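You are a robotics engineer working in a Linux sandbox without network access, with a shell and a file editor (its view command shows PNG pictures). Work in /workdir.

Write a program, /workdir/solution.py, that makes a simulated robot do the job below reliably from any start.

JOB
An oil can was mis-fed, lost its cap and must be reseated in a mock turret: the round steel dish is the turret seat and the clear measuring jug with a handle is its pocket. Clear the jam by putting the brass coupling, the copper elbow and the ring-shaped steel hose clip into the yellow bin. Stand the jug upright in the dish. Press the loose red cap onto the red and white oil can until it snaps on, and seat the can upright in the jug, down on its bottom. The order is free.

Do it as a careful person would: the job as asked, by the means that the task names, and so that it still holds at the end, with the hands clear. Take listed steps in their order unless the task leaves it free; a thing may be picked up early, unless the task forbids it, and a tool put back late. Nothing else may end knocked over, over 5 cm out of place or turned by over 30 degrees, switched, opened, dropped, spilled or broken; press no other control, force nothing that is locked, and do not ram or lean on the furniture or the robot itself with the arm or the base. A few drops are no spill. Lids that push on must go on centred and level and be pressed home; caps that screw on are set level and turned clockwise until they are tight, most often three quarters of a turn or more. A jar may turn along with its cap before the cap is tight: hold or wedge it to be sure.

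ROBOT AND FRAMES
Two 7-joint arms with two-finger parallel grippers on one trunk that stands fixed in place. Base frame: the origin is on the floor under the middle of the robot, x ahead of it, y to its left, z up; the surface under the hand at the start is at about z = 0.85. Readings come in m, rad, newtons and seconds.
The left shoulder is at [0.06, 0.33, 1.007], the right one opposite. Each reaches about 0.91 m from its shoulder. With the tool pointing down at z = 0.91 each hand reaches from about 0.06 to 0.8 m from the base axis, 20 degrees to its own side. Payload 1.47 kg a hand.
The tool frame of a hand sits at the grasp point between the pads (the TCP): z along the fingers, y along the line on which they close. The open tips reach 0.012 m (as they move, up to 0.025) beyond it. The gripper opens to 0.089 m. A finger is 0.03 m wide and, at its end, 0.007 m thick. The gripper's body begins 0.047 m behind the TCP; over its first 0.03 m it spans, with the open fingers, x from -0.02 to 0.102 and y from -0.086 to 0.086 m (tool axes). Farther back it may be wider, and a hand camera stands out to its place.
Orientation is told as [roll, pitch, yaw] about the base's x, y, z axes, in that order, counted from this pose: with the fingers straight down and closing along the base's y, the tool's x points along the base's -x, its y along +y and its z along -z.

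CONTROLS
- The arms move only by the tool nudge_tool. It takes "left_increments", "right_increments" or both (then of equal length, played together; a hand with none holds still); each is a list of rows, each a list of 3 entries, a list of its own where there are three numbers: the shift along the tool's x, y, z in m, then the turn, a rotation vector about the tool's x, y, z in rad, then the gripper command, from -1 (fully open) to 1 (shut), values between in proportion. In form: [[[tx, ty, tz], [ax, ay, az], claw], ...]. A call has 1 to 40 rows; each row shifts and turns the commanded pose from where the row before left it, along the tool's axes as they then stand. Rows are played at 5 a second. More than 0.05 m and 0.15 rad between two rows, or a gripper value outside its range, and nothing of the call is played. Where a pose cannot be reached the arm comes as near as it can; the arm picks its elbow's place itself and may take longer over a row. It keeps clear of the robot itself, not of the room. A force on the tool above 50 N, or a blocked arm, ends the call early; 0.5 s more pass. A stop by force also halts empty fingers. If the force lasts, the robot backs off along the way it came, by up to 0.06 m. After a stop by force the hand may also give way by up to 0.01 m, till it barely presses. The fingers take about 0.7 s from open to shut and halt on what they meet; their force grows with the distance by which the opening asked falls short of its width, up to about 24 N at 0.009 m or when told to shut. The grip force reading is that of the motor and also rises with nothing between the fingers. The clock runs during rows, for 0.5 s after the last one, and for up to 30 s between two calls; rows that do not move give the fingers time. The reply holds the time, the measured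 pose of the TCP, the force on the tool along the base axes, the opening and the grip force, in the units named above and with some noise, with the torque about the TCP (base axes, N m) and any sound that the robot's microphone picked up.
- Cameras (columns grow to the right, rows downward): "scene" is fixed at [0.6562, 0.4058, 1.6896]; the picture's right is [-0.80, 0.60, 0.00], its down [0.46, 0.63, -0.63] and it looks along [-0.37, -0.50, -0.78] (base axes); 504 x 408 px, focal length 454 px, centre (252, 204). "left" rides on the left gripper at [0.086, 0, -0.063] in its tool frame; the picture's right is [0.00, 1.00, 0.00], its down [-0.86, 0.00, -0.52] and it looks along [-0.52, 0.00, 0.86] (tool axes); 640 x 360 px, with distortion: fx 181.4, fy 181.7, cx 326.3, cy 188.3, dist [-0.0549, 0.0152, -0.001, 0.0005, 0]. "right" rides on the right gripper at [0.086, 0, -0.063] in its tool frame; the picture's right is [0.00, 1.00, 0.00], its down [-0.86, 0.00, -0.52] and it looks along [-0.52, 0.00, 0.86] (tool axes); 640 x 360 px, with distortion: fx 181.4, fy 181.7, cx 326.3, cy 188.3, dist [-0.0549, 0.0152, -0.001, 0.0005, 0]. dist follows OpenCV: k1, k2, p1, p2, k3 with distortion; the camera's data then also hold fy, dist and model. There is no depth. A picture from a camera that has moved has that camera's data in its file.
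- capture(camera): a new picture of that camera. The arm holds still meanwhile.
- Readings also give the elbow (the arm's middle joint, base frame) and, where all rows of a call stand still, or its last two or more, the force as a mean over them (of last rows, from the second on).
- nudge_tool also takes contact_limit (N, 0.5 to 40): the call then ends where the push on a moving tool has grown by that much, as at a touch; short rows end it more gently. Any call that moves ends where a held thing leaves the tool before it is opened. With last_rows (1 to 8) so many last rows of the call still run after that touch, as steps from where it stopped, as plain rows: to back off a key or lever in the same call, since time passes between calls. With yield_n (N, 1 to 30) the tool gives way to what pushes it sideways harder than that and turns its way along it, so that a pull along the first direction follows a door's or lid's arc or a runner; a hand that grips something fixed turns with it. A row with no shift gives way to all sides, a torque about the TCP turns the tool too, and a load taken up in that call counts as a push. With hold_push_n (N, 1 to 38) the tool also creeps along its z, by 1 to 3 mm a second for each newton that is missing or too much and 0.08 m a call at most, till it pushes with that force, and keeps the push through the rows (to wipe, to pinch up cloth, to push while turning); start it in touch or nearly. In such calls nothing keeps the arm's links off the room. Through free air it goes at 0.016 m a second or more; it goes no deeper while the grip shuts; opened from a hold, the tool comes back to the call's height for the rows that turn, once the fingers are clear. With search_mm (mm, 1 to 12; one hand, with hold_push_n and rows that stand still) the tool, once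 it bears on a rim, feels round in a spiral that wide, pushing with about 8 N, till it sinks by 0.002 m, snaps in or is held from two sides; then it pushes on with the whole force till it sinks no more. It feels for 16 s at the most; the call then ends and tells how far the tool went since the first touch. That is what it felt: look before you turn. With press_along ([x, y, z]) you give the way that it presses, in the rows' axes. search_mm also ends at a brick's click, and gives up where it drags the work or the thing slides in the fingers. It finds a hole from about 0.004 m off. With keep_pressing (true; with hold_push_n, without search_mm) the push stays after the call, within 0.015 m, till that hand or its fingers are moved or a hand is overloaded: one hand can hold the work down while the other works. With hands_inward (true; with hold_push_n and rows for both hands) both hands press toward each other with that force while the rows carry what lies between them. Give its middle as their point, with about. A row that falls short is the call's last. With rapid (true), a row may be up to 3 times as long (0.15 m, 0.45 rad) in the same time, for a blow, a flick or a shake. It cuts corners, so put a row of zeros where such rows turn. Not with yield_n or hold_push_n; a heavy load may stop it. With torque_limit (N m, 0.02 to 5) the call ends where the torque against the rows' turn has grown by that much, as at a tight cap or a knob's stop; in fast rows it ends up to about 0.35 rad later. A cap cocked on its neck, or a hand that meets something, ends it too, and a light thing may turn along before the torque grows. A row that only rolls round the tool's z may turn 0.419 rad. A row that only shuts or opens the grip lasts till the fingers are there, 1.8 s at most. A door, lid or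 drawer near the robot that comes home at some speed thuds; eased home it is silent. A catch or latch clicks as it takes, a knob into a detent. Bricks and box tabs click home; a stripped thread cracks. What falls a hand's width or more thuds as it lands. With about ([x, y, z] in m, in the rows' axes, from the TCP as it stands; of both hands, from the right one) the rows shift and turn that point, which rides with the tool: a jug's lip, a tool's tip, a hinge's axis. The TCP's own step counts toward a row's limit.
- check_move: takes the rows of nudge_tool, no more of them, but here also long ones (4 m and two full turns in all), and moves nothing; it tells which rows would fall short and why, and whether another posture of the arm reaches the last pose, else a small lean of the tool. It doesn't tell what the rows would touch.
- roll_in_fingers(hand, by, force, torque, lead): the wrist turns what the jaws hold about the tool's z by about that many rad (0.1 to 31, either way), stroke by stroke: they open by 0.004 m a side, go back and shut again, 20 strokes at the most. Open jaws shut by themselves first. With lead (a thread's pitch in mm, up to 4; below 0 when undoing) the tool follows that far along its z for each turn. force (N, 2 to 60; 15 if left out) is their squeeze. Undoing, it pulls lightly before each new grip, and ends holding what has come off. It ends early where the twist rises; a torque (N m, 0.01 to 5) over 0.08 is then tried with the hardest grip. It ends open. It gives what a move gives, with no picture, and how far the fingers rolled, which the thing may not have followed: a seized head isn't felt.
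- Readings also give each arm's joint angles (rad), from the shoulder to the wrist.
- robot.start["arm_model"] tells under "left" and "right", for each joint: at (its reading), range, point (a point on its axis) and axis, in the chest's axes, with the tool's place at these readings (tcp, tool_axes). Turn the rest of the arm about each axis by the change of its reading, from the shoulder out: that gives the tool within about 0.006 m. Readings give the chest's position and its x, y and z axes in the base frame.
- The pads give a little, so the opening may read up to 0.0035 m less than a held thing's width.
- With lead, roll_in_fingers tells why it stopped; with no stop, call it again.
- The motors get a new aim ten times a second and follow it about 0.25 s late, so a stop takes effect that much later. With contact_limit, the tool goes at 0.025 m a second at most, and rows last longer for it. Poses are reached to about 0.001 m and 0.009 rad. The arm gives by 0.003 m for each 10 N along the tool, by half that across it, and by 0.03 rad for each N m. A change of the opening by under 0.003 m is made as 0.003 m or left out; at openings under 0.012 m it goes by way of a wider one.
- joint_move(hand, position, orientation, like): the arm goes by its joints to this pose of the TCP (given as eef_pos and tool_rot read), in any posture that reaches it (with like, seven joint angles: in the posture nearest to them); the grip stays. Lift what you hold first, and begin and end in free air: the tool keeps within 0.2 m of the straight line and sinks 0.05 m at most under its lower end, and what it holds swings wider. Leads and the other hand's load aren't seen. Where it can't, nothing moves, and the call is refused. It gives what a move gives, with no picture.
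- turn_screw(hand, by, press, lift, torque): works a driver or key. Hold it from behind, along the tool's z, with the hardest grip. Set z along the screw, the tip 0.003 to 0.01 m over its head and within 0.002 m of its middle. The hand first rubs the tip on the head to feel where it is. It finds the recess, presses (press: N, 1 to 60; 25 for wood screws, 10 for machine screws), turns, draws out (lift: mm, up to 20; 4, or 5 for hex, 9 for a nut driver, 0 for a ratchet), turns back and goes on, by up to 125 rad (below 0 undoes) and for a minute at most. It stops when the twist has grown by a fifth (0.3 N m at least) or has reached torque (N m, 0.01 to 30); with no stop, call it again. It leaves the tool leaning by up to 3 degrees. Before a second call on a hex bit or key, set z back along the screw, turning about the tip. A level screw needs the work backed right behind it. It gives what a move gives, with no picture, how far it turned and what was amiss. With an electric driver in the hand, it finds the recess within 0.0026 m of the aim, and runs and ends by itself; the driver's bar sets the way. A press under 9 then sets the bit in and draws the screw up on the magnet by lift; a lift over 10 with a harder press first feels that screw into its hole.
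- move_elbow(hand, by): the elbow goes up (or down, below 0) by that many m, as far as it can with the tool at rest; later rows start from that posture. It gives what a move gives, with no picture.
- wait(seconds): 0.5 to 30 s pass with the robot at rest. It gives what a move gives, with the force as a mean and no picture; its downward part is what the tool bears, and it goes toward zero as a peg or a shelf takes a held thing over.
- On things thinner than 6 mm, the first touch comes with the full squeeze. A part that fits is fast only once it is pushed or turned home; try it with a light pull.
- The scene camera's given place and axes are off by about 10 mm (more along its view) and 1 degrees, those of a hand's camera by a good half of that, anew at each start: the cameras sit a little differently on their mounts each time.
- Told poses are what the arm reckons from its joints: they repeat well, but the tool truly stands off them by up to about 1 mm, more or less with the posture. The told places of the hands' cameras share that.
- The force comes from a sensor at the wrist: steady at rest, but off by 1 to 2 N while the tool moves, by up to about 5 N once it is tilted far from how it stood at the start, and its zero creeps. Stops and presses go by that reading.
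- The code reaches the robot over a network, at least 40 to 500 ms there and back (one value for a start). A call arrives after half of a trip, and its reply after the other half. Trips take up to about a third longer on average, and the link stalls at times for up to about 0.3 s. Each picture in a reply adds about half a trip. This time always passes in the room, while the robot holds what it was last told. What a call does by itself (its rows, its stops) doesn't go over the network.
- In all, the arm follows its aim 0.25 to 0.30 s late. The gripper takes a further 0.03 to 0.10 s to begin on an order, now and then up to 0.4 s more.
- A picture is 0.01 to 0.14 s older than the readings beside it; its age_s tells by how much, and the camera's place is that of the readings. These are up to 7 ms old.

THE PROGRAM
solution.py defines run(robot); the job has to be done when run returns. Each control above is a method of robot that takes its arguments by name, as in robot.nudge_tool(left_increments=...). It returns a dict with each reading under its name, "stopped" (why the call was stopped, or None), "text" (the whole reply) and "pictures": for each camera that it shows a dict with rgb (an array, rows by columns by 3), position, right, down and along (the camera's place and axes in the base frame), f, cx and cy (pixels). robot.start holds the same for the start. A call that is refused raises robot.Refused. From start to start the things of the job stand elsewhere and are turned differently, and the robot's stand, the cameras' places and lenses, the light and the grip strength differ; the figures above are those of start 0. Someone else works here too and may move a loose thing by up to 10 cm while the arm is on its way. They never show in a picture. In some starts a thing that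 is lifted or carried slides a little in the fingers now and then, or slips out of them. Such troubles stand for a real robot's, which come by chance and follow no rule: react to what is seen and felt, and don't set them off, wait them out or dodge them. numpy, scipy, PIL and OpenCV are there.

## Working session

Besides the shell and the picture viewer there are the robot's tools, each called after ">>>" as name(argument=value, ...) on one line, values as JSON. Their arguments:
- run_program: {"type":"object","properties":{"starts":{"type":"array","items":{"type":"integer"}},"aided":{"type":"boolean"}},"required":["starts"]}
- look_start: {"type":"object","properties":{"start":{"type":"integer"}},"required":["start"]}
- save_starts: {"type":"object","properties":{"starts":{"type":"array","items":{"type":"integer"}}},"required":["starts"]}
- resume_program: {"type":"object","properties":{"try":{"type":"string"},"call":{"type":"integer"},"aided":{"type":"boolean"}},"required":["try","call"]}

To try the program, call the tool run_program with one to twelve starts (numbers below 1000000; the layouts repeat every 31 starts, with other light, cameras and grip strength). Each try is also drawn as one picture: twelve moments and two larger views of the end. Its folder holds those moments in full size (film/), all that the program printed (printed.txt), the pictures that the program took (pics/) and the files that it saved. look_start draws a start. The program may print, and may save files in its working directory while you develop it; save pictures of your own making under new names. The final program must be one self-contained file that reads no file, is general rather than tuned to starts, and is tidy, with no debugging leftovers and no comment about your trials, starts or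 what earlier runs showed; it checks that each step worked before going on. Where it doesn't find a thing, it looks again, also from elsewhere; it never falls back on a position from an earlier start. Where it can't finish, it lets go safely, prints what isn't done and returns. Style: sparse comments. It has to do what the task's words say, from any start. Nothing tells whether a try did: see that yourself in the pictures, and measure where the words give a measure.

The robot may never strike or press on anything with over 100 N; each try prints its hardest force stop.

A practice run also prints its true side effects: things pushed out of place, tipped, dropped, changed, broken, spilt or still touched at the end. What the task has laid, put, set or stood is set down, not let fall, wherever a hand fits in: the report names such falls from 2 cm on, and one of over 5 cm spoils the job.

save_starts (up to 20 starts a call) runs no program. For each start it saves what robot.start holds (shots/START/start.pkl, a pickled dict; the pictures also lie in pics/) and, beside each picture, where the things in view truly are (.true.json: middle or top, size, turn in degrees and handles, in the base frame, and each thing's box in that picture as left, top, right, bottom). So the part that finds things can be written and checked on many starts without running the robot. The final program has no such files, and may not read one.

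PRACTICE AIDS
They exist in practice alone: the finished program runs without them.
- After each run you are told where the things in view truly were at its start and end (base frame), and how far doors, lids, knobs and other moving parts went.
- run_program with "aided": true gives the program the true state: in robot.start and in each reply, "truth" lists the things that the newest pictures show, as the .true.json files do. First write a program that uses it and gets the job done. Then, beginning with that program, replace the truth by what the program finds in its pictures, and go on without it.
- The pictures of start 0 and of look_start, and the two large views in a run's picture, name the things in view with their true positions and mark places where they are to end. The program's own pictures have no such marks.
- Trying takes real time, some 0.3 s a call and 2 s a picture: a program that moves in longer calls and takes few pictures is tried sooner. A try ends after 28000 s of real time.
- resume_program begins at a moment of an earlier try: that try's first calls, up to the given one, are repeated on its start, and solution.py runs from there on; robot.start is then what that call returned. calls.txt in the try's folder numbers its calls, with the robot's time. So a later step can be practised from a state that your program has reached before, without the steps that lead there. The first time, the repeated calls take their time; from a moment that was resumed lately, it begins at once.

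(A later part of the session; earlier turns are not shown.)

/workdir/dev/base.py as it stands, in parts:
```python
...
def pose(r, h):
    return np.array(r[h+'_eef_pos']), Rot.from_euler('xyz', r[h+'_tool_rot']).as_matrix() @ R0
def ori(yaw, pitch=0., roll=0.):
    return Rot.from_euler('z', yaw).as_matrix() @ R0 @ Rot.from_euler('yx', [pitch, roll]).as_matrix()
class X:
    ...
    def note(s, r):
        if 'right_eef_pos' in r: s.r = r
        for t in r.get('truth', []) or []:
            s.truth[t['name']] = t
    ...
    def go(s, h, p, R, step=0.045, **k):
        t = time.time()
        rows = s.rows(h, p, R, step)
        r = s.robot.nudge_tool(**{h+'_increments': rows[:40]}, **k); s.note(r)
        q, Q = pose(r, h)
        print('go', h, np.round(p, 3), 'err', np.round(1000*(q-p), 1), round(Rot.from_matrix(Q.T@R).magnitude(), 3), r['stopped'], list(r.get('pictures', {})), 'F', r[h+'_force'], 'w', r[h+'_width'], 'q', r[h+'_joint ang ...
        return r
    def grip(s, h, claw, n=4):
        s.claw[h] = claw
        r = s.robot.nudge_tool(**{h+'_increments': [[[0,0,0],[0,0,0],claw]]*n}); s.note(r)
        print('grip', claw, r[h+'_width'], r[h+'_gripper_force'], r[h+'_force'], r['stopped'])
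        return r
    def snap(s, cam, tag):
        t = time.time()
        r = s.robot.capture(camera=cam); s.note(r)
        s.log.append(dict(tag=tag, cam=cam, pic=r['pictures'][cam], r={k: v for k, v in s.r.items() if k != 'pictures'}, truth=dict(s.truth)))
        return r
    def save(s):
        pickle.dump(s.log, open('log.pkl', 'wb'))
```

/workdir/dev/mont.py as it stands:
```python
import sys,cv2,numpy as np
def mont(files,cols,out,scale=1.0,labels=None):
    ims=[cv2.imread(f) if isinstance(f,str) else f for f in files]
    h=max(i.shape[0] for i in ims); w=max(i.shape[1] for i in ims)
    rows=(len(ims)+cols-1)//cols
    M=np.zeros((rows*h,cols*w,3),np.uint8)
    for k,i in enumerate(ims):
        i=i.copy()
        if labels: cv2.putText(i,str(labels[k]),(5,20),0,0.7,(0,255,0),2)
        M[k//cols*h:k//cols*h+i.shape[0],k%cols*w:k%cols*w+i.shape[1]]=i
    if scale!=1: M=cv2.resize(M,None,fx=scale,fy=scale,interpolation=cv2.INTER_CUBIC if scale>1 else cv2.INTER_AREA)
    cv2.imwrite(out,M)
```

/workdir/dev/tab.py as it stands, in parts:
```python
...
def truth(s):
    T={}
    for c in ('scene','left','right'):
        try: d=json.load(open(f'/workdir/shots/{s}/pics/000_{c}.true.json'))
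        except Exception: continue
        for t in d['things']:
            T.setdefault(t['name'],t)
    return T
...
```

```bash
cd /workdir; ls runs/003_start5 runs/003_start5/*/ | head -80; head -c 6000 runs/003_start5/printed.txt
```

```text
runs/003_start5:
calls.txt
film
film.png
log.pkl
pics
printed.txt
solution.py

runs/003_start5/film/:
00_0s.png
01_11s.png
02_23s.png
03_30s.png
04_43s.png
05_59s.png
06_75s.png
07_87s.png
08_101s.png
09_108s.png
10_122s.png
11_131s.png

runs/003_start5/pics/:
000_left.json
000_left.png
000_right.json
000_right.png
000_scene.json
000_scene.png
002_right.json
002_right.png
008_right.json
008_right.png
013_right.json
013_right.png
019_right.json
019_right.png
024_right.json
024_right.png
029_right.json
029_right.png
034_right.json
034_right.png
039_right.json
039_right.png
044_right.json
044_right.png
049_right.json
049_right.png
054_right.json
054_right.png
059_right.json
059_right.png
064_right.json
064_right.png
069_right.json
069_right.png
074_right.json
074_right.png
079_right.json
079_right.png
084_right.json
084_right.png
089_right.json
089_right.png
094_right.json
094_right.png
095_left.json
095_left.png
['Refused', 'start']
go left [0.3  0.4  1.25] err [-0.3  0.1 -0.4] 0.004 None [] F [0.7, -0.3, 0.1] w 0.0888 q [0.859, -0.726, -0.485, 1.66, -0.367, 2.117, -2.857] t 2.8 2.3
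time: 2.8
left_eef_pos: [0.2997, 0.4001, 1.2496]
left_tool_rot: [-0.003, 0.002, 0.0]
left_force: [0.7, -0.3, 0.1]
left_moment: [0.03, 0.09, 0.01]
left_width: 0.0888
left_gripper_force: 0.2
left_joint angles: [0.859, -0.726, -0.485, 1.66, -0.367, 2.117, -2.857]
left_elbow: [-0.0261, 0.4669, 1.2569]
right_eef_pos: [0.2853, -0.2677, 1.3057]
right_tool_rot: [-0.002, -0.001, 0.0]
right_force: [0.1, -0.3, 0.0]
right_moment: [0.04, 0.0, 0.0]
right_width: 0.0888
right_gripper_force: 0.0
right_joint angles: [1.3, -0.567, -0.436, 1.393, -0.3, 2.25, -2.407]
right_elbow: [0.0501, -0.4489, 1.2802]
left joints allow a turn about the tool's z of: [1.047, -6.283]
chest position: [0.0002, -0.0003, 1.0069]
chest axes: [[1.0, 0.0, -0.0001], [0.0, 1.0, 0.0001], [0.0001, -0.0001, 1.0]]
['stopped', 'text', 'time', 'left_eef_pos', 'left_tool_rot', 'left_force', 'left_moment', 'left_width', 'left_gripper_force', 'left_joint angles', 'left_elbow', 'right_eef_pos', 'right_tool_rot', 'right_force', 'right_moment', 'right_width', 'right_gripper_force', 'right_joint angles', 'right_elbow', "left joints allow a turn about the tool's z of", 'chest position', 'chest axes', 'truth', 'pictures']
taken ['stopped', 'text', 'taken', 'truth', 'pictures'] 1.2579169273376465
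{'stopped': None, 'text': 'right hand would fall short: row 1 (row 1: the arm is stretched; short by 0.378 m and 0.0 rad; no clear posture reaches the last pose from here)', 'right hand would fall short': 'row 1 (row 1: the arm is stretched; short by 0.378 m and 0.0 rad; no clear posture reaches the last pose from here)', 'truth': [{'name': 'fluxed brass coupling', 'centre': [0.38, -0.3, 0.878], 'size': [0.052, 0.031, 0.027], 'yaw': 166.0, 'tilt': 0, 'foot_top_z': [0.864, 0.891]}, {'name': 'parts bin', 'centre': [0.374, -0.572, 0.912], 'size': [0.15, 0.235, 0.125], 'yaw': 15.0, 'tilt': 0, 'foot_top_z': [0.85, 0.975], 'handles': [[0.404, -0.682, 0.915]]}, {'name': 'copper elbow', 'centre': [0.366, -0.356, 0.876], 'size': [0.048, 0.048, 0.025], 'yaw': 166.0, 'tilt': 0, 'foot_top_z': [0.864, 0.889]}, {'name': 'hose clip', 'centre': [0.58, -0.352, 0.856], 'size': [0.042, 0.049, 0.012], 'yaw': 126.0, 'tilt': 0, 'foot_top_z': [0.85, 0.862]}, {'name': 'measuring jug', 'centre': [0.388, 0.141, 0.922], 'size': [0.173, 0.12, 0.145], 'yaw': 132.0, 'tilt': 0, 'foot_top_z': [0.85, 0.995], 'handles': [[0.335, 0.201, 0.93]]}, {'name': 'steel parts dish', 'centre': [0.373, -0.329, 0.871], 'size': [0.15, 0.146, 0.042], 'yaw': 166.0, 'tilt': 0, 'foot_top_z': [0.85, 0.892]}, {'name': 'penetrating oil can', 'centre': [0.49, -0.09, 0.931], 'size': [0.066, 0.066, 0.162], 'yaw': 58.0, 'tilt': 0, 'foot_top_z': [0.85, 1.011]}, {'name': 'kitchen scale tare button', 'centre': [0.384, 0.325, 0.869], 'handles': [[0.384, 0.325, 0.871]], 'moves': 'slides', 'axis': [0.0, 0.0, -1.0], 'now': -0.0, 'shut_open': [0.0, 0.002]}, {'name': 'kitchen scale', 'centre': [0.47, 0.38, 0.859], 'size': [0.17, 0.22, 0.018], 'yaw': -90.0, 'tilt': 0, 'foot_top_z': [0.85, 0.868]}], 'pictures': {}}
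go right [ 0.285 -0.268  1.13 ] err [-0.2  0.1  0.2] 0.001 None [] F [0.0, -0.2, 0.0] w 0.0888 q [1.22, -0.958, -0.443, 2.185, -0.377, 1.848, -2.293] t 5.5 1.5
go right [ 0.373 -0.329  1.13 ] err [ 0.7 -0.9  0. ] 0.002 None [] F [-0.4, 0.1, -0.1] w 0.0888 q [1.164, -0.801, -0.67, 2.025, -0.473, 1.775, -2.285] t 7.1 1.9
go right [ 0.373 -0.329  0.96 ] err [-0.4  1.   0. ] 0.002 None [] F [-0.1, -0.1, 0.0] w 0.0888 q [1.114, -0.922, -0.878, 2.506, -0.67, 1.384, -2.213] t 8.9 1.5
go right [ 0.373 -0.328  1.13 ] err [-0.3  0.8 -0.1] 0.004 None [] F [0.2, 0.0, -0.1] w 0.0888 q [1.175, -0.813, -0.667, 2.032, -0.476, 1.775, -2.271] t 11.2 1.4
go right [ 0.373 -0.329  1.13 ] err [-0.3 -0.6  0. ] 0.004 None [] F [0.0, -0.1, -0.1] w 0.0888 q [0.794, -0.646, -0.504, 2.047, -0.298, 1.672, -1.19] t 14.2 2.7
go right [ 0.373 -0.329  0.96 ] err [ 0.5 -0.1 -0.6] 0.004 None [] F [0.0, -0.2, 0.0] w 0.0888 q [0.749, -0.675, -0.637, 2.536, -0.412, 1.211, -1.162] t 15.9 1.4
go right [ 0.374 -0.329  1.13 ] err [-1.  -0.8  0.3] 0.01 None [] F [0.0, -0.1, -0.2] w 0.0888 q [0.789, -0.648, -0.504, 2.049, -0.293, 1.67, -1.204] t 18.1 1.7
go right [ 0.373 -0.329  1.13 ] err [ 0.9  0.2 -0.2] 0.006 None [] F [-0.1, 0.0, -0.1] w 0.0888 q [0.468, -0.564, -0.312, 2.056, -0.164, 1.625, -0.143] t 20.9 2.3
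go right [ 0.373 -0.329  0.96 ] err [-0.5  0.   0.6] 0.006 None [] F [0.0, -0.2, 0.0] w 0.0888 q [0.443, -0.586, -0.386, 2.552, -0.23, 1.152, -0.134] t 22.7 1.7
go right [ 0.372 -0.329  1.13 ] err [ 0.5 -0.4 -0.4] 0.004 None [] F [0.1, 0.0, -0.4] w 0.0888 q [0.489, -0.574, -0.325, 2.063, -0.176, 1.625, -0.141] t 25.0 1.5
go right [ 0.58  -0.352  1.13 ] err [-0.5  0.7 -0.2] 0.008 None [] F [0.2, -0.1, -0.1] w 0.0888 q [0.646, 0.265, -0.848, 1.333, 0.195, 1.637, -3.012] t 29.6 3.4
go right [ 0.58  -0.352  0.93 ] err [ 0.2 -0.9 -0.9] 0.008 None [] F [0.2, 0.0, 0.2] w 0.0888 q [0.705, 0.283, -0.819, 1.901, 0.23, 1.052, -3.054] t 31.7 1.9
go right [ 0.58  -0.353  1.13 ] err [ 0.9 -0.8 -0.7] 0.004 None [] F [0.2, 0.0, -0.7] w 0.0888 q [0.656, 0.258, -0.857, 1.346, 0.192, 1.62, -3.019] t 34.2 1.4
go right [ 0.58  -0.352  1.13 ] err [-0.1  0.1  1. ] 0.007 None [] F [-0.1, -0.2, -0.1] w 0.0888 q [0.764, 0.305, -1.025, 1.333, 0.265, 1.646, -1.756] t 37.1 2.2
go right [ 0.58  -0.352  1.03 ] err [-0.9  0.  -0.4] 0.005 None [] F [0.0, 0.0, 0.1] w 0.0888 q [0.888, 0.257, -1.052, 1.686, 0.223, 1.333, -1.745] t 38.6 1.7
go right [ 0.579 -0.352  1.13 ] err [0.9 0.4 0.4] 0.004 None [] F [0.1, 0.1, -0.2] w 0.0888 q [0.77, 0.297, -1.014, 1.342, 0.246, 1.634, -1.751] t 40.7 1.3
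go right [ 0.58  -0.352  1.13 ] err [-0.4  0.1  0.7] 0.006 None [] F [0.0, 0.4, -0.2] w 0.0888 q [0.892, 0.401, -1.255, 1.326, 0.382, 1.677, -0.642] t 43.4 1.9
go right [ 0.58  -0.352  1.03 ] err [ 0.   0.  -0.6] 0.002 None
```

```bash
cd /workdir; python3 -c "
import sys,pickle; sys.path.insert(0,'dev')
from mont import mont
L=pickle.load(open('runs/003_start5/log.pkl','rb'))
mont([l['pic']['rgb'][...,::-1] for l in L[1:10]],3,'dev/m1.png',labels=[l['tag'] for l in L[1:10]])
mont([l['pic']['rgb'][...,::-1] for l in L[10:19]],3,'dev/m2.png',labels=[l['tag'] for l in L[10:19]])
"
```

```text
(no output)
```

View /workdir/dev/m1.png

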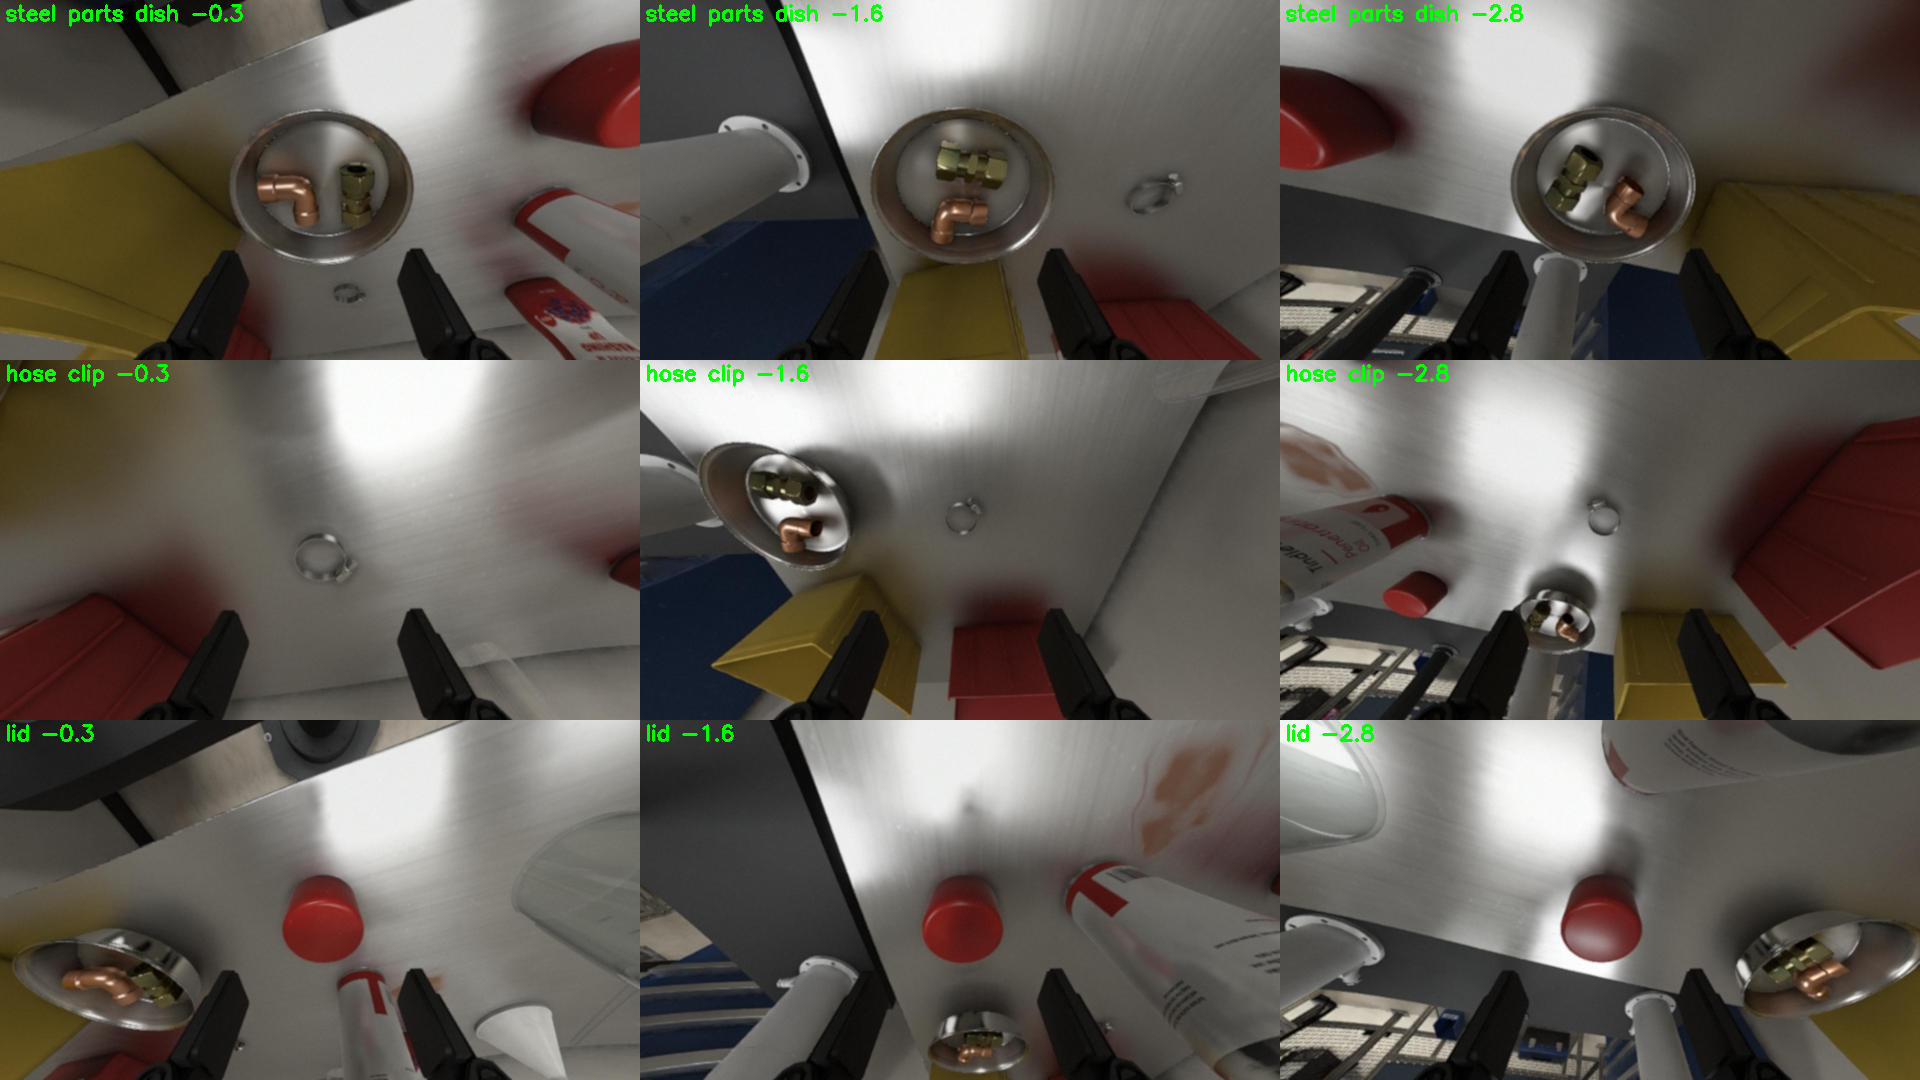

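View /workdir/dev/m2.png

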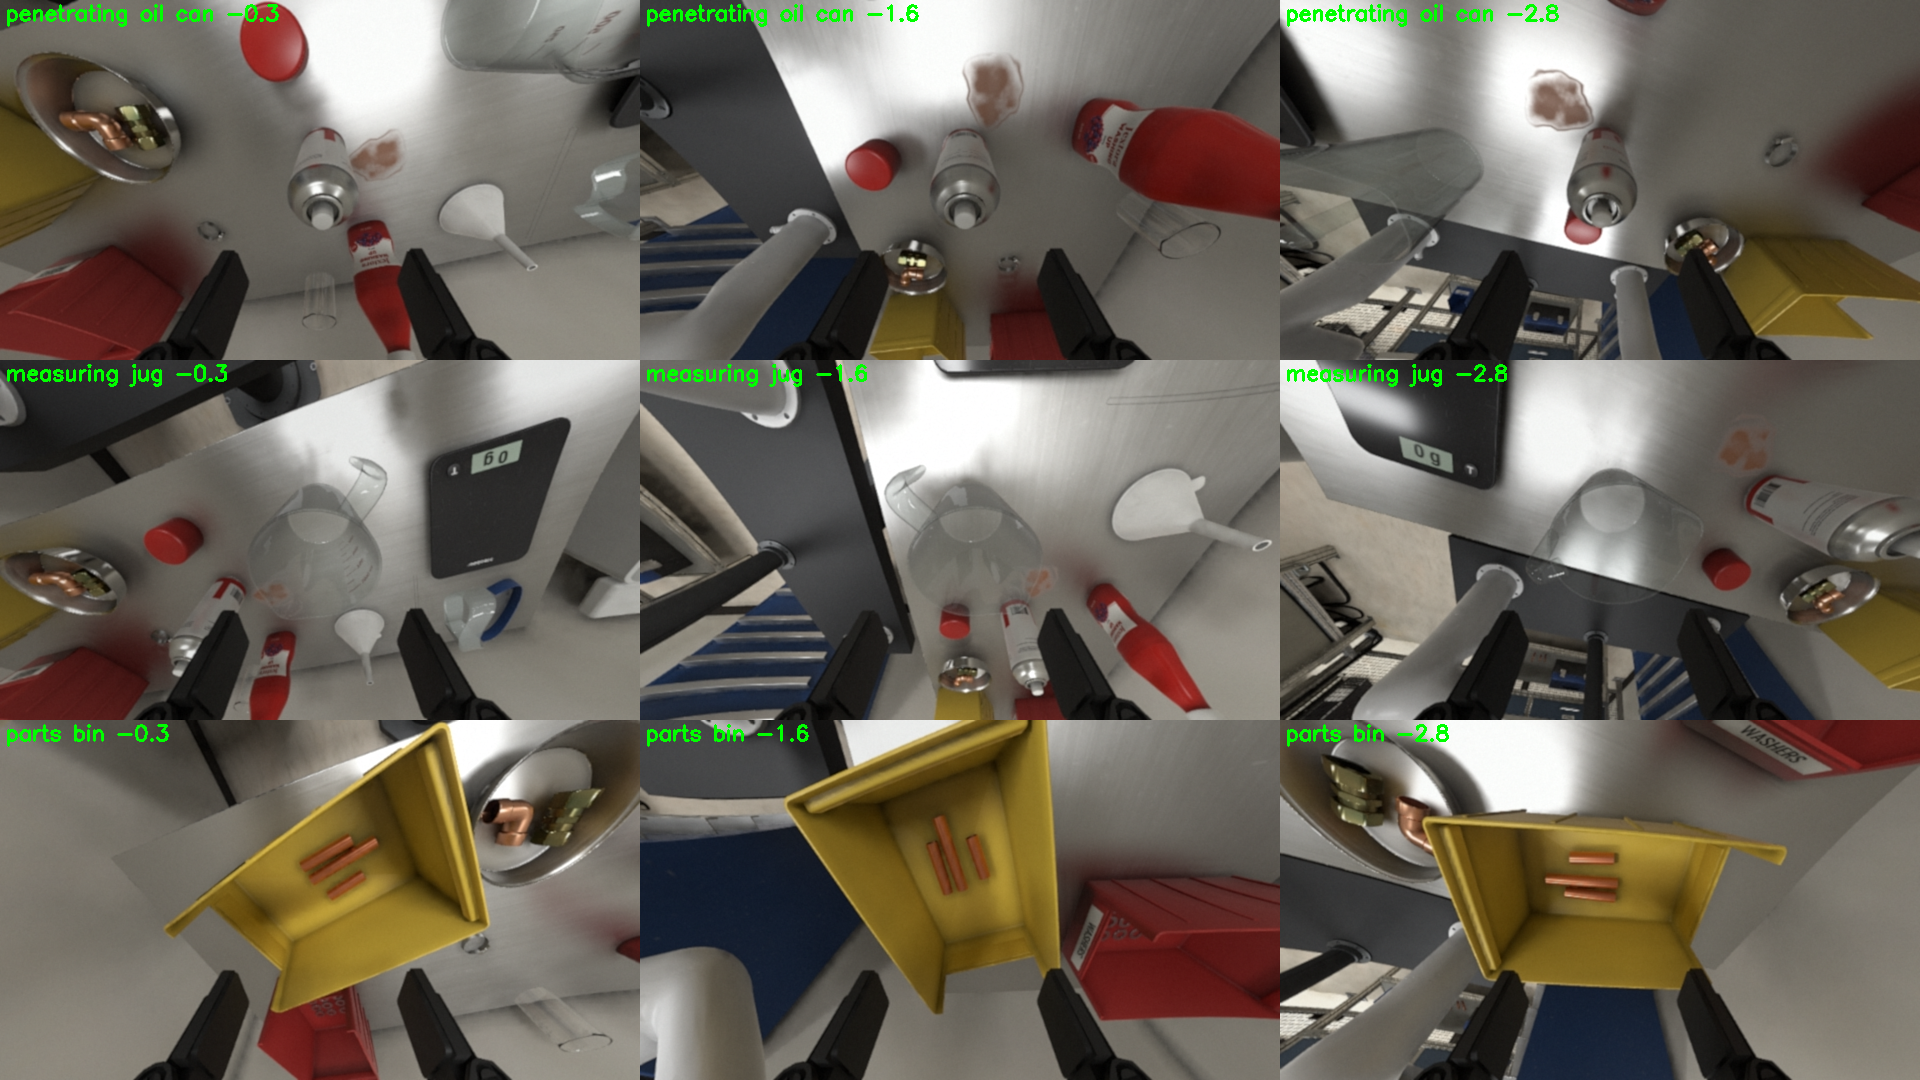

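View /workdir/runs/003_start5/film.png

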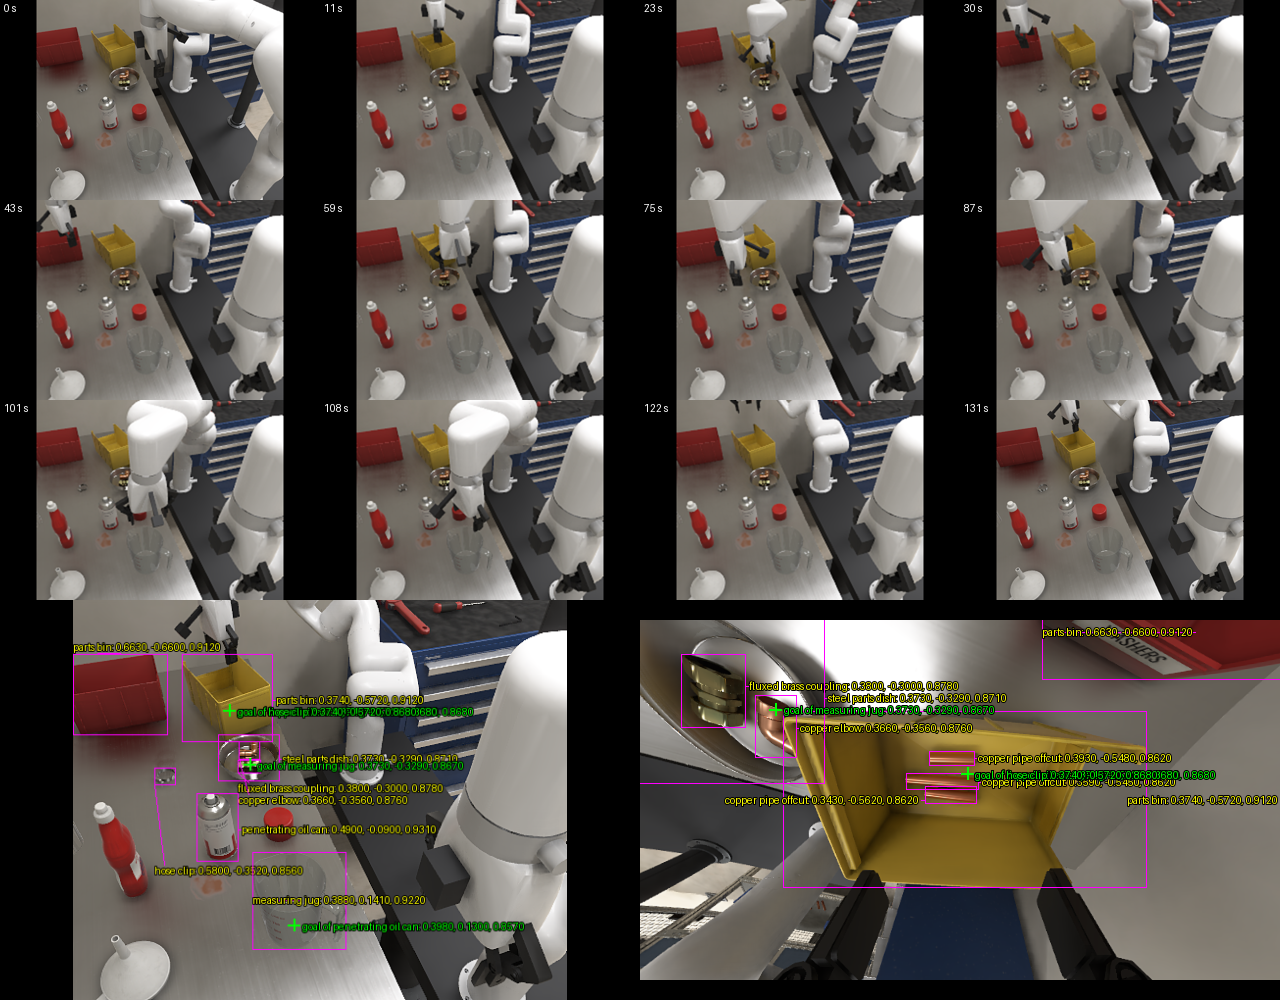

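```bash
cd /workdir; python3 -c "
import sys,pickle,cv2; sys.path.insert(0,'dev')
from mont import mont
L=pickle.load(open('runs/003_start5/log.pkl','rb'))
def crop(i,x,y,w,h,s): return cv2.resize(L[i]['pic']['rgb'][y:y+h,x:x+w,::-1],None,fx=s,fy=s,interpolation=cv2.INTER_CUBIC)
mont([crop(2,220,95,210,175,3),crop(4,285,160,84,70,7.5),crop(7,260,145,126,105,5),crop(10,255,120,140,116,4.5),crop(13,220,85,210,175,3),crop(14,220,85,210,175,3)],3,'dev/m1.png')
"
```

```text
(no output)
```

View /workdir/dev/m1.png

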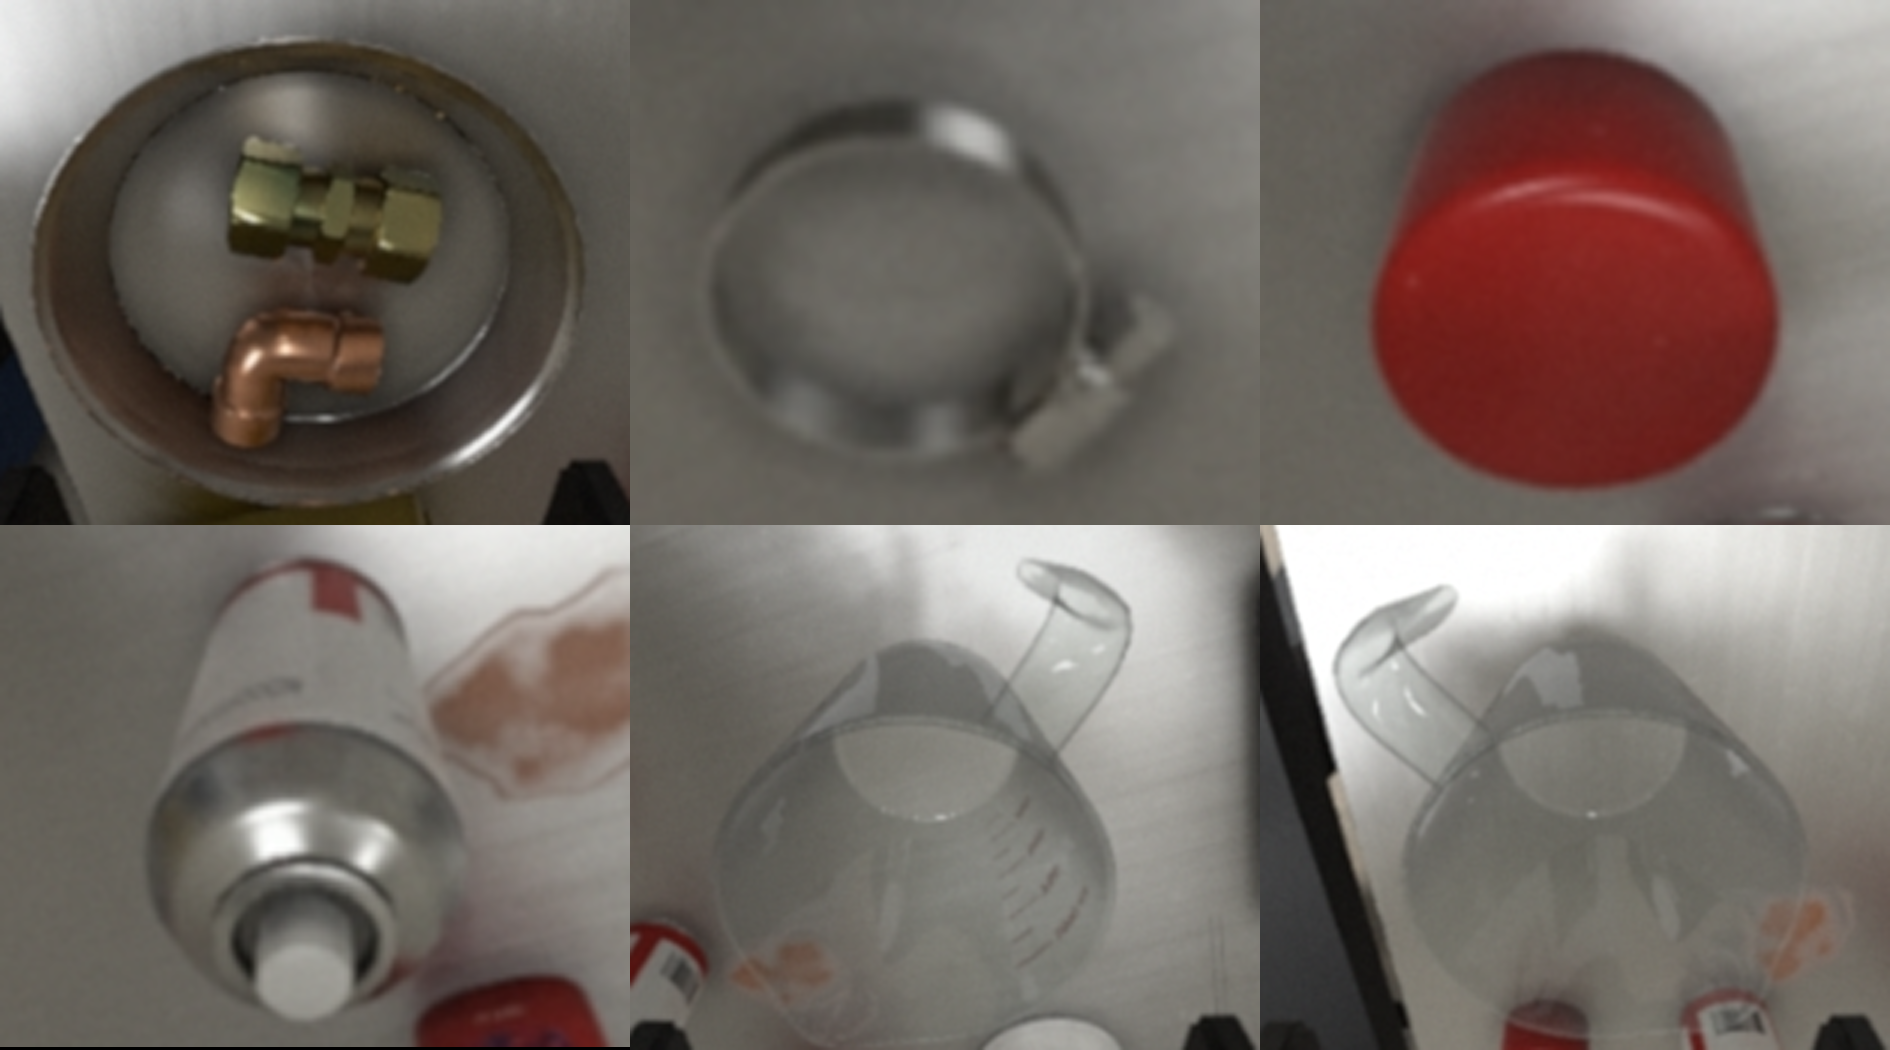

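```bash
cd /workdir; cat > dev/e2.py <<'E'

def run(robot):
    x = X(robot)
    T = dict(x.truth)
    x.go('right', [0.42, -0.17, 1.15], ori(-0.001)) if False else None
    x.go('left', [0.4, 0.25, 1.25], ori(0))
    Rl = ori(-np.pi/2, -np.radians(59))
    print(Rl)
    cam = np.array([0.42, 0.10, 1.24])
    x.go('left', cam - Rl @ [0.086, 0, -0.063], Rl)
    for yaw in (0., -np.pi/2):
        x.go('right', [0.42, -0.19, 1.15], ori(yaw))
        for c in (-1, 0, 1):
            x.grip('right', c, 5)
            x.snap('left', f'grip {yaw:.2f} {c}')
            if yaw == 0: x.snap('right', f'own {c}')
    x.go('left', [0.3, 0.4, 1.25], ori(-1.5))
    x.go('right', [0.5, -0.25, 1.1], ori(-np.pi/2))
    for c in (1, 0.6, 0.2, -0.2, -0.6, -1):
        x.grip('right', c, 5)
        x.go('right', [0.5, -0.25, 0.895], ori(-np.pi/2))
        r = x.go('right', [0.5, -0.25, 0.855], ori(-np.pi/2), step=0.002, contact_limit=2)
        print('TOUCH', c, r['right_width'], r['right_eef_pos'], r['right_force'], r['text'][:200] if c == 1 else '')
        x.go('right', [0.5, -0.25, 0.895], ori(-np.pi/2))
    cap = np.array(T['lid']['centre']); can = np.array(T['penetrating oil can']['centre'])
    Y = ori(-0.3)
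    x.go('right', [0.5, -0.25, 1.1], ori(-np.pi/2))
    x.go('right', [cap[0], cap[1], 1.1], Y)
    x.go('right', [cap[0], cap[1], 0.92], Y)
    x.go('right', [cap[0], cap[1], 0.884], Y, step=0.01)
    x.grip('right', 1, 6)
    x.snap('right', 'cap held')
    x.go('right', [cap[0], cap[1], 1.08], Y)
    print(robot.wait(seconds=1)['right_force'])
    x.go('right', [can[0], can[1], 1.08], Y)
    x.snap('right', 'cap over can')
    x.go('right', [can[0], can[1], 1.055], Y, step=0.01)
    x.snap('right', 'cap near can')
    r = x.go('right', [can[0], can[1], 0.99], Y, step=0.002, contact_limit=3)
    print(r['text'])
    x.snap('right', 'cap on can')
    for i in range(14):
        r = robot.nudge_tool(right_increments=[[[0, 0, 0.0015], [0, 0, 0], 1]]); x.note(r)
        print(r['right_eef_pos'], r['right_force'], r['right_moment'], r['right_width'], {k: v for k, v in r.items() if 'sound' in k or 'hear' in k}, r['stopped'])
        if abs(r['right_force'][2]) > 32: break
    print(r['text'])
    x.snap('right', 'pressed'); print(x.truth['lid'], x.truth['penetrating oil can'])
    p, R = pose(x.r, 'right')
    for dz in (0.005, 0.01, 0.02, 0.05):
        x.go('right', p + [0, 0, dz], R, step=0.005)
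    x.snap('right', 'lifted'); print(x.truth['lid'], x.truth['penetrating oil can'])
    x.snap('scene', 'lifted')
    r = x.go('right', p - [0, 0, 0.005], R, step=0.003, contact_limit=4)
    x.grip('right', -1, 5)
    x.go('right', p + [0, 0, 0.08], R)
    x.snap('right', 'done'); print(x.truth['lid'], x.truth['penetrating oil can'])
    x.save()
E
cat dev/base.py dev/e2.py > solution.py
```

```text
(no output)
```

>>> run_program(starts=[5], aided=true)

```text
start 5: the program ran to its end; ended at 146 s after 84 calls; force stops 0; side effects: none; picture: runs/004_start5/film.png
truly, at the start (base frame, m): fluxed brass coupling middle [0.38, -0.3, 0.878], turned 166.0 degrees; parts bin middle [0.374, -0.572, 0.912], turned 15.0 degrees; copper elbow middle [0.366, -0.356, 0.876], turned 166.0 degrees; hose clip middle [0.58, -0.352, 0.856], turned 126.0 degrees; measuring jug middle [0.388, 0.141, 0.922], turned 132.0 degrees; steel parts dish middle [0.373, -0.329, 0.871], turned 166.0 degrees; penetrating oil can middle [0.49, -0.09, 0.931], turned 58.0 degrees; lid middle [0.36, -0.1, 0.873], turned 0.0 degrees; washing-up liquid middle [0.67, -0.06, 0.962], turned -90.0 degrees
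truly, at the end (base frame, m): fluxed brass coupling middle [0.38, -0.3, 0.878], turned 166.0 degrees; parts bin middle [0.374, -0.572, 0.912], turned 15.0 degrees; copper elbow middle [0.366, -0.356, 0.876], turned 166.0 degrees; hose clip middle [0.58, -0.352, 0.856], turned 126.0 degrees; measuring jug middle [0.388, 0.141, 0.922], turned 132.0 degrees; steel parts dish middle [0.373, -0.329, 0.871], turned 166.0 degrees; penetrating oil can middle [0.491, -0.089, 0.931], turned 55.0 degrees; lid middle [0.491, -0.089, 1.003], turned -3.0 degrees; washing-up liquid middle [0.67, -0.06, 0.962], turned -90.0 degrees; funnel middle [0.69, 0.14, 0.912], turned 30.0 degrees; lab beaker middle [0.801, -0.2, 0.897], turned 0.0 degrees; kitchen scale middle [0.47, 0.38, 0.859], turned -90.0 degrees
truly, parts that move: kitchen scale tare button slides from 0 (shut) to 2 (open) mm: -0 at the start, -0 to -0 on the way, -0 at the end
, 1.142]
right_eef_pos: [0.4914, -0.0888, 1.0053]
right_tool_rot: [0.011, -0.005, -0.293]
right_force: [-0.9, -0.5, 16.6]
right_moment: [-0.09, 0.02, 0.14]
right_width: 0.0653
right_gripper_force: 24.8
right_joint angles: [1.086, 0.063, -0.593, 1.871, 0.042, 1.208, -2.368]
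right_elbow: [0.1151, -0.2891, 1.2971]
right joints allow a turn about the tool's z of: [5.411, -0.698]
chest position: [-0.0002, -0.0002, 1.0069]
chest axes: [[1.0, 0.0, 0.0003], [0.0, 1.0, 0.0], [-0.0003, 0.0, 1.0]]
{'name': 'lid', 'centre': [0.49, -0.088, 1.003], 'size': [0.066, 0.066, 0.046], 'yaw': -3.0, 'tilt': 0, 'foot_top_z': [0.98, 1.026]} {'name': 'penetrating oil can', 'centre': [0.49, -0.088, 0.931], 'size': [0.066, 0.066, 0.162], 'yaw': 55.0, 'tilt': 0, 'foot_top_z': [0.85, 1.011]}
go right [ 0.491 -0.089  1.01 ] err [-0.4 -0.3 -5.1] 0.005 None [] F [2.8, 1.1, 8.5] w 0.0653 q [1.086, 0.059, -0.592, 1.876, 0.038, 1.206, -2.363] t 130.5 1.5
go right [ 0.491 -0.089  1.015] err [-1.6 -0.7 -7.1] 0.019 None [] F [0.2, 0.0, -3.1] w 0.0653 q [1.08, 0.068, -0.59, 1.854, 0.045, 1.237, -2.374] t 132.0 2.1
go right [ 0.491 -0.089  1.025] err [0.  0.5 1.5] 0.008 None [] F [0.1, 0.0, -3.3] w 0.0653 q [1.077, 0.056, -0.585, 1.815, 0.035, 1.272, -2.358] t 133.8 2.8
go right [ 0.491 -0.089  1.055] err [-0.1  0.5  0.2] 0.005 None [] F [0.0, 0.0, -3.4] w 0.0653 q [1.072, 0.045, -0.576, 1.747, 0.028, 1.342, -2.358] t 135.9 3.6
{'name': 'lid', 'centre': [0.49, -0.088, 1.052], 'size': [0.066, 0.066, 0.046], 'yaw': -4.0, 'tilt': 1, 'foot_top_z': [1.029, 1.076]} {'name': 'penetrating oil can', 'centre': [0.491, -0.088, 0.98], 'size': [0.066, 0.066, 0.162], 'yaw': 55.0, 'tilt': 1, 'foot_top_z': [0.899, 1.061]}
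go right [ 0.491 -0.089  1.   ] err [-0.4 -0.5  5.6] 0.008 stopped in row 19 (right hand): the force on the tool changed by as much as was asked; the commanded pose now lies on the row's line, as far along as the tool got [] F [-0.1, 0.2, -2.3] w 0.0653 q [1.056, 0.054, -0.56, 1.878, 0.035, 1.204, -2.372] t 141.9 6.9
grip -1 0.0888 0.1 [0.2, 0.1, 0.1] None
go right [ 0.491 -0.089  1.085] err [ 0.  -0.4 -0.1] 0.007 None [] F [0.1, 0.3, -0.3] w 0.0888 q [1.031, 0.049, -0.545, 1.655, 0.037, 1.431, -2.365] t 145.3 1.1
{'name': 'lid', 'centre': [0.491, -0.089, 1.003], 'size': [0.066, 0.066, 0.046], 'yaw': -3.0, 'tilt': 0, 'foot_top_z': [0.98, 1.026]} {'name': 'penetrating oil can', 'centre': [0.491, -0.089, 0.931], 'size': [0.066, 0.066, 0.162], 'yaw': 55.0, 'tilt': 0, 'foot_top_z': [0.85, 1.011]}
```

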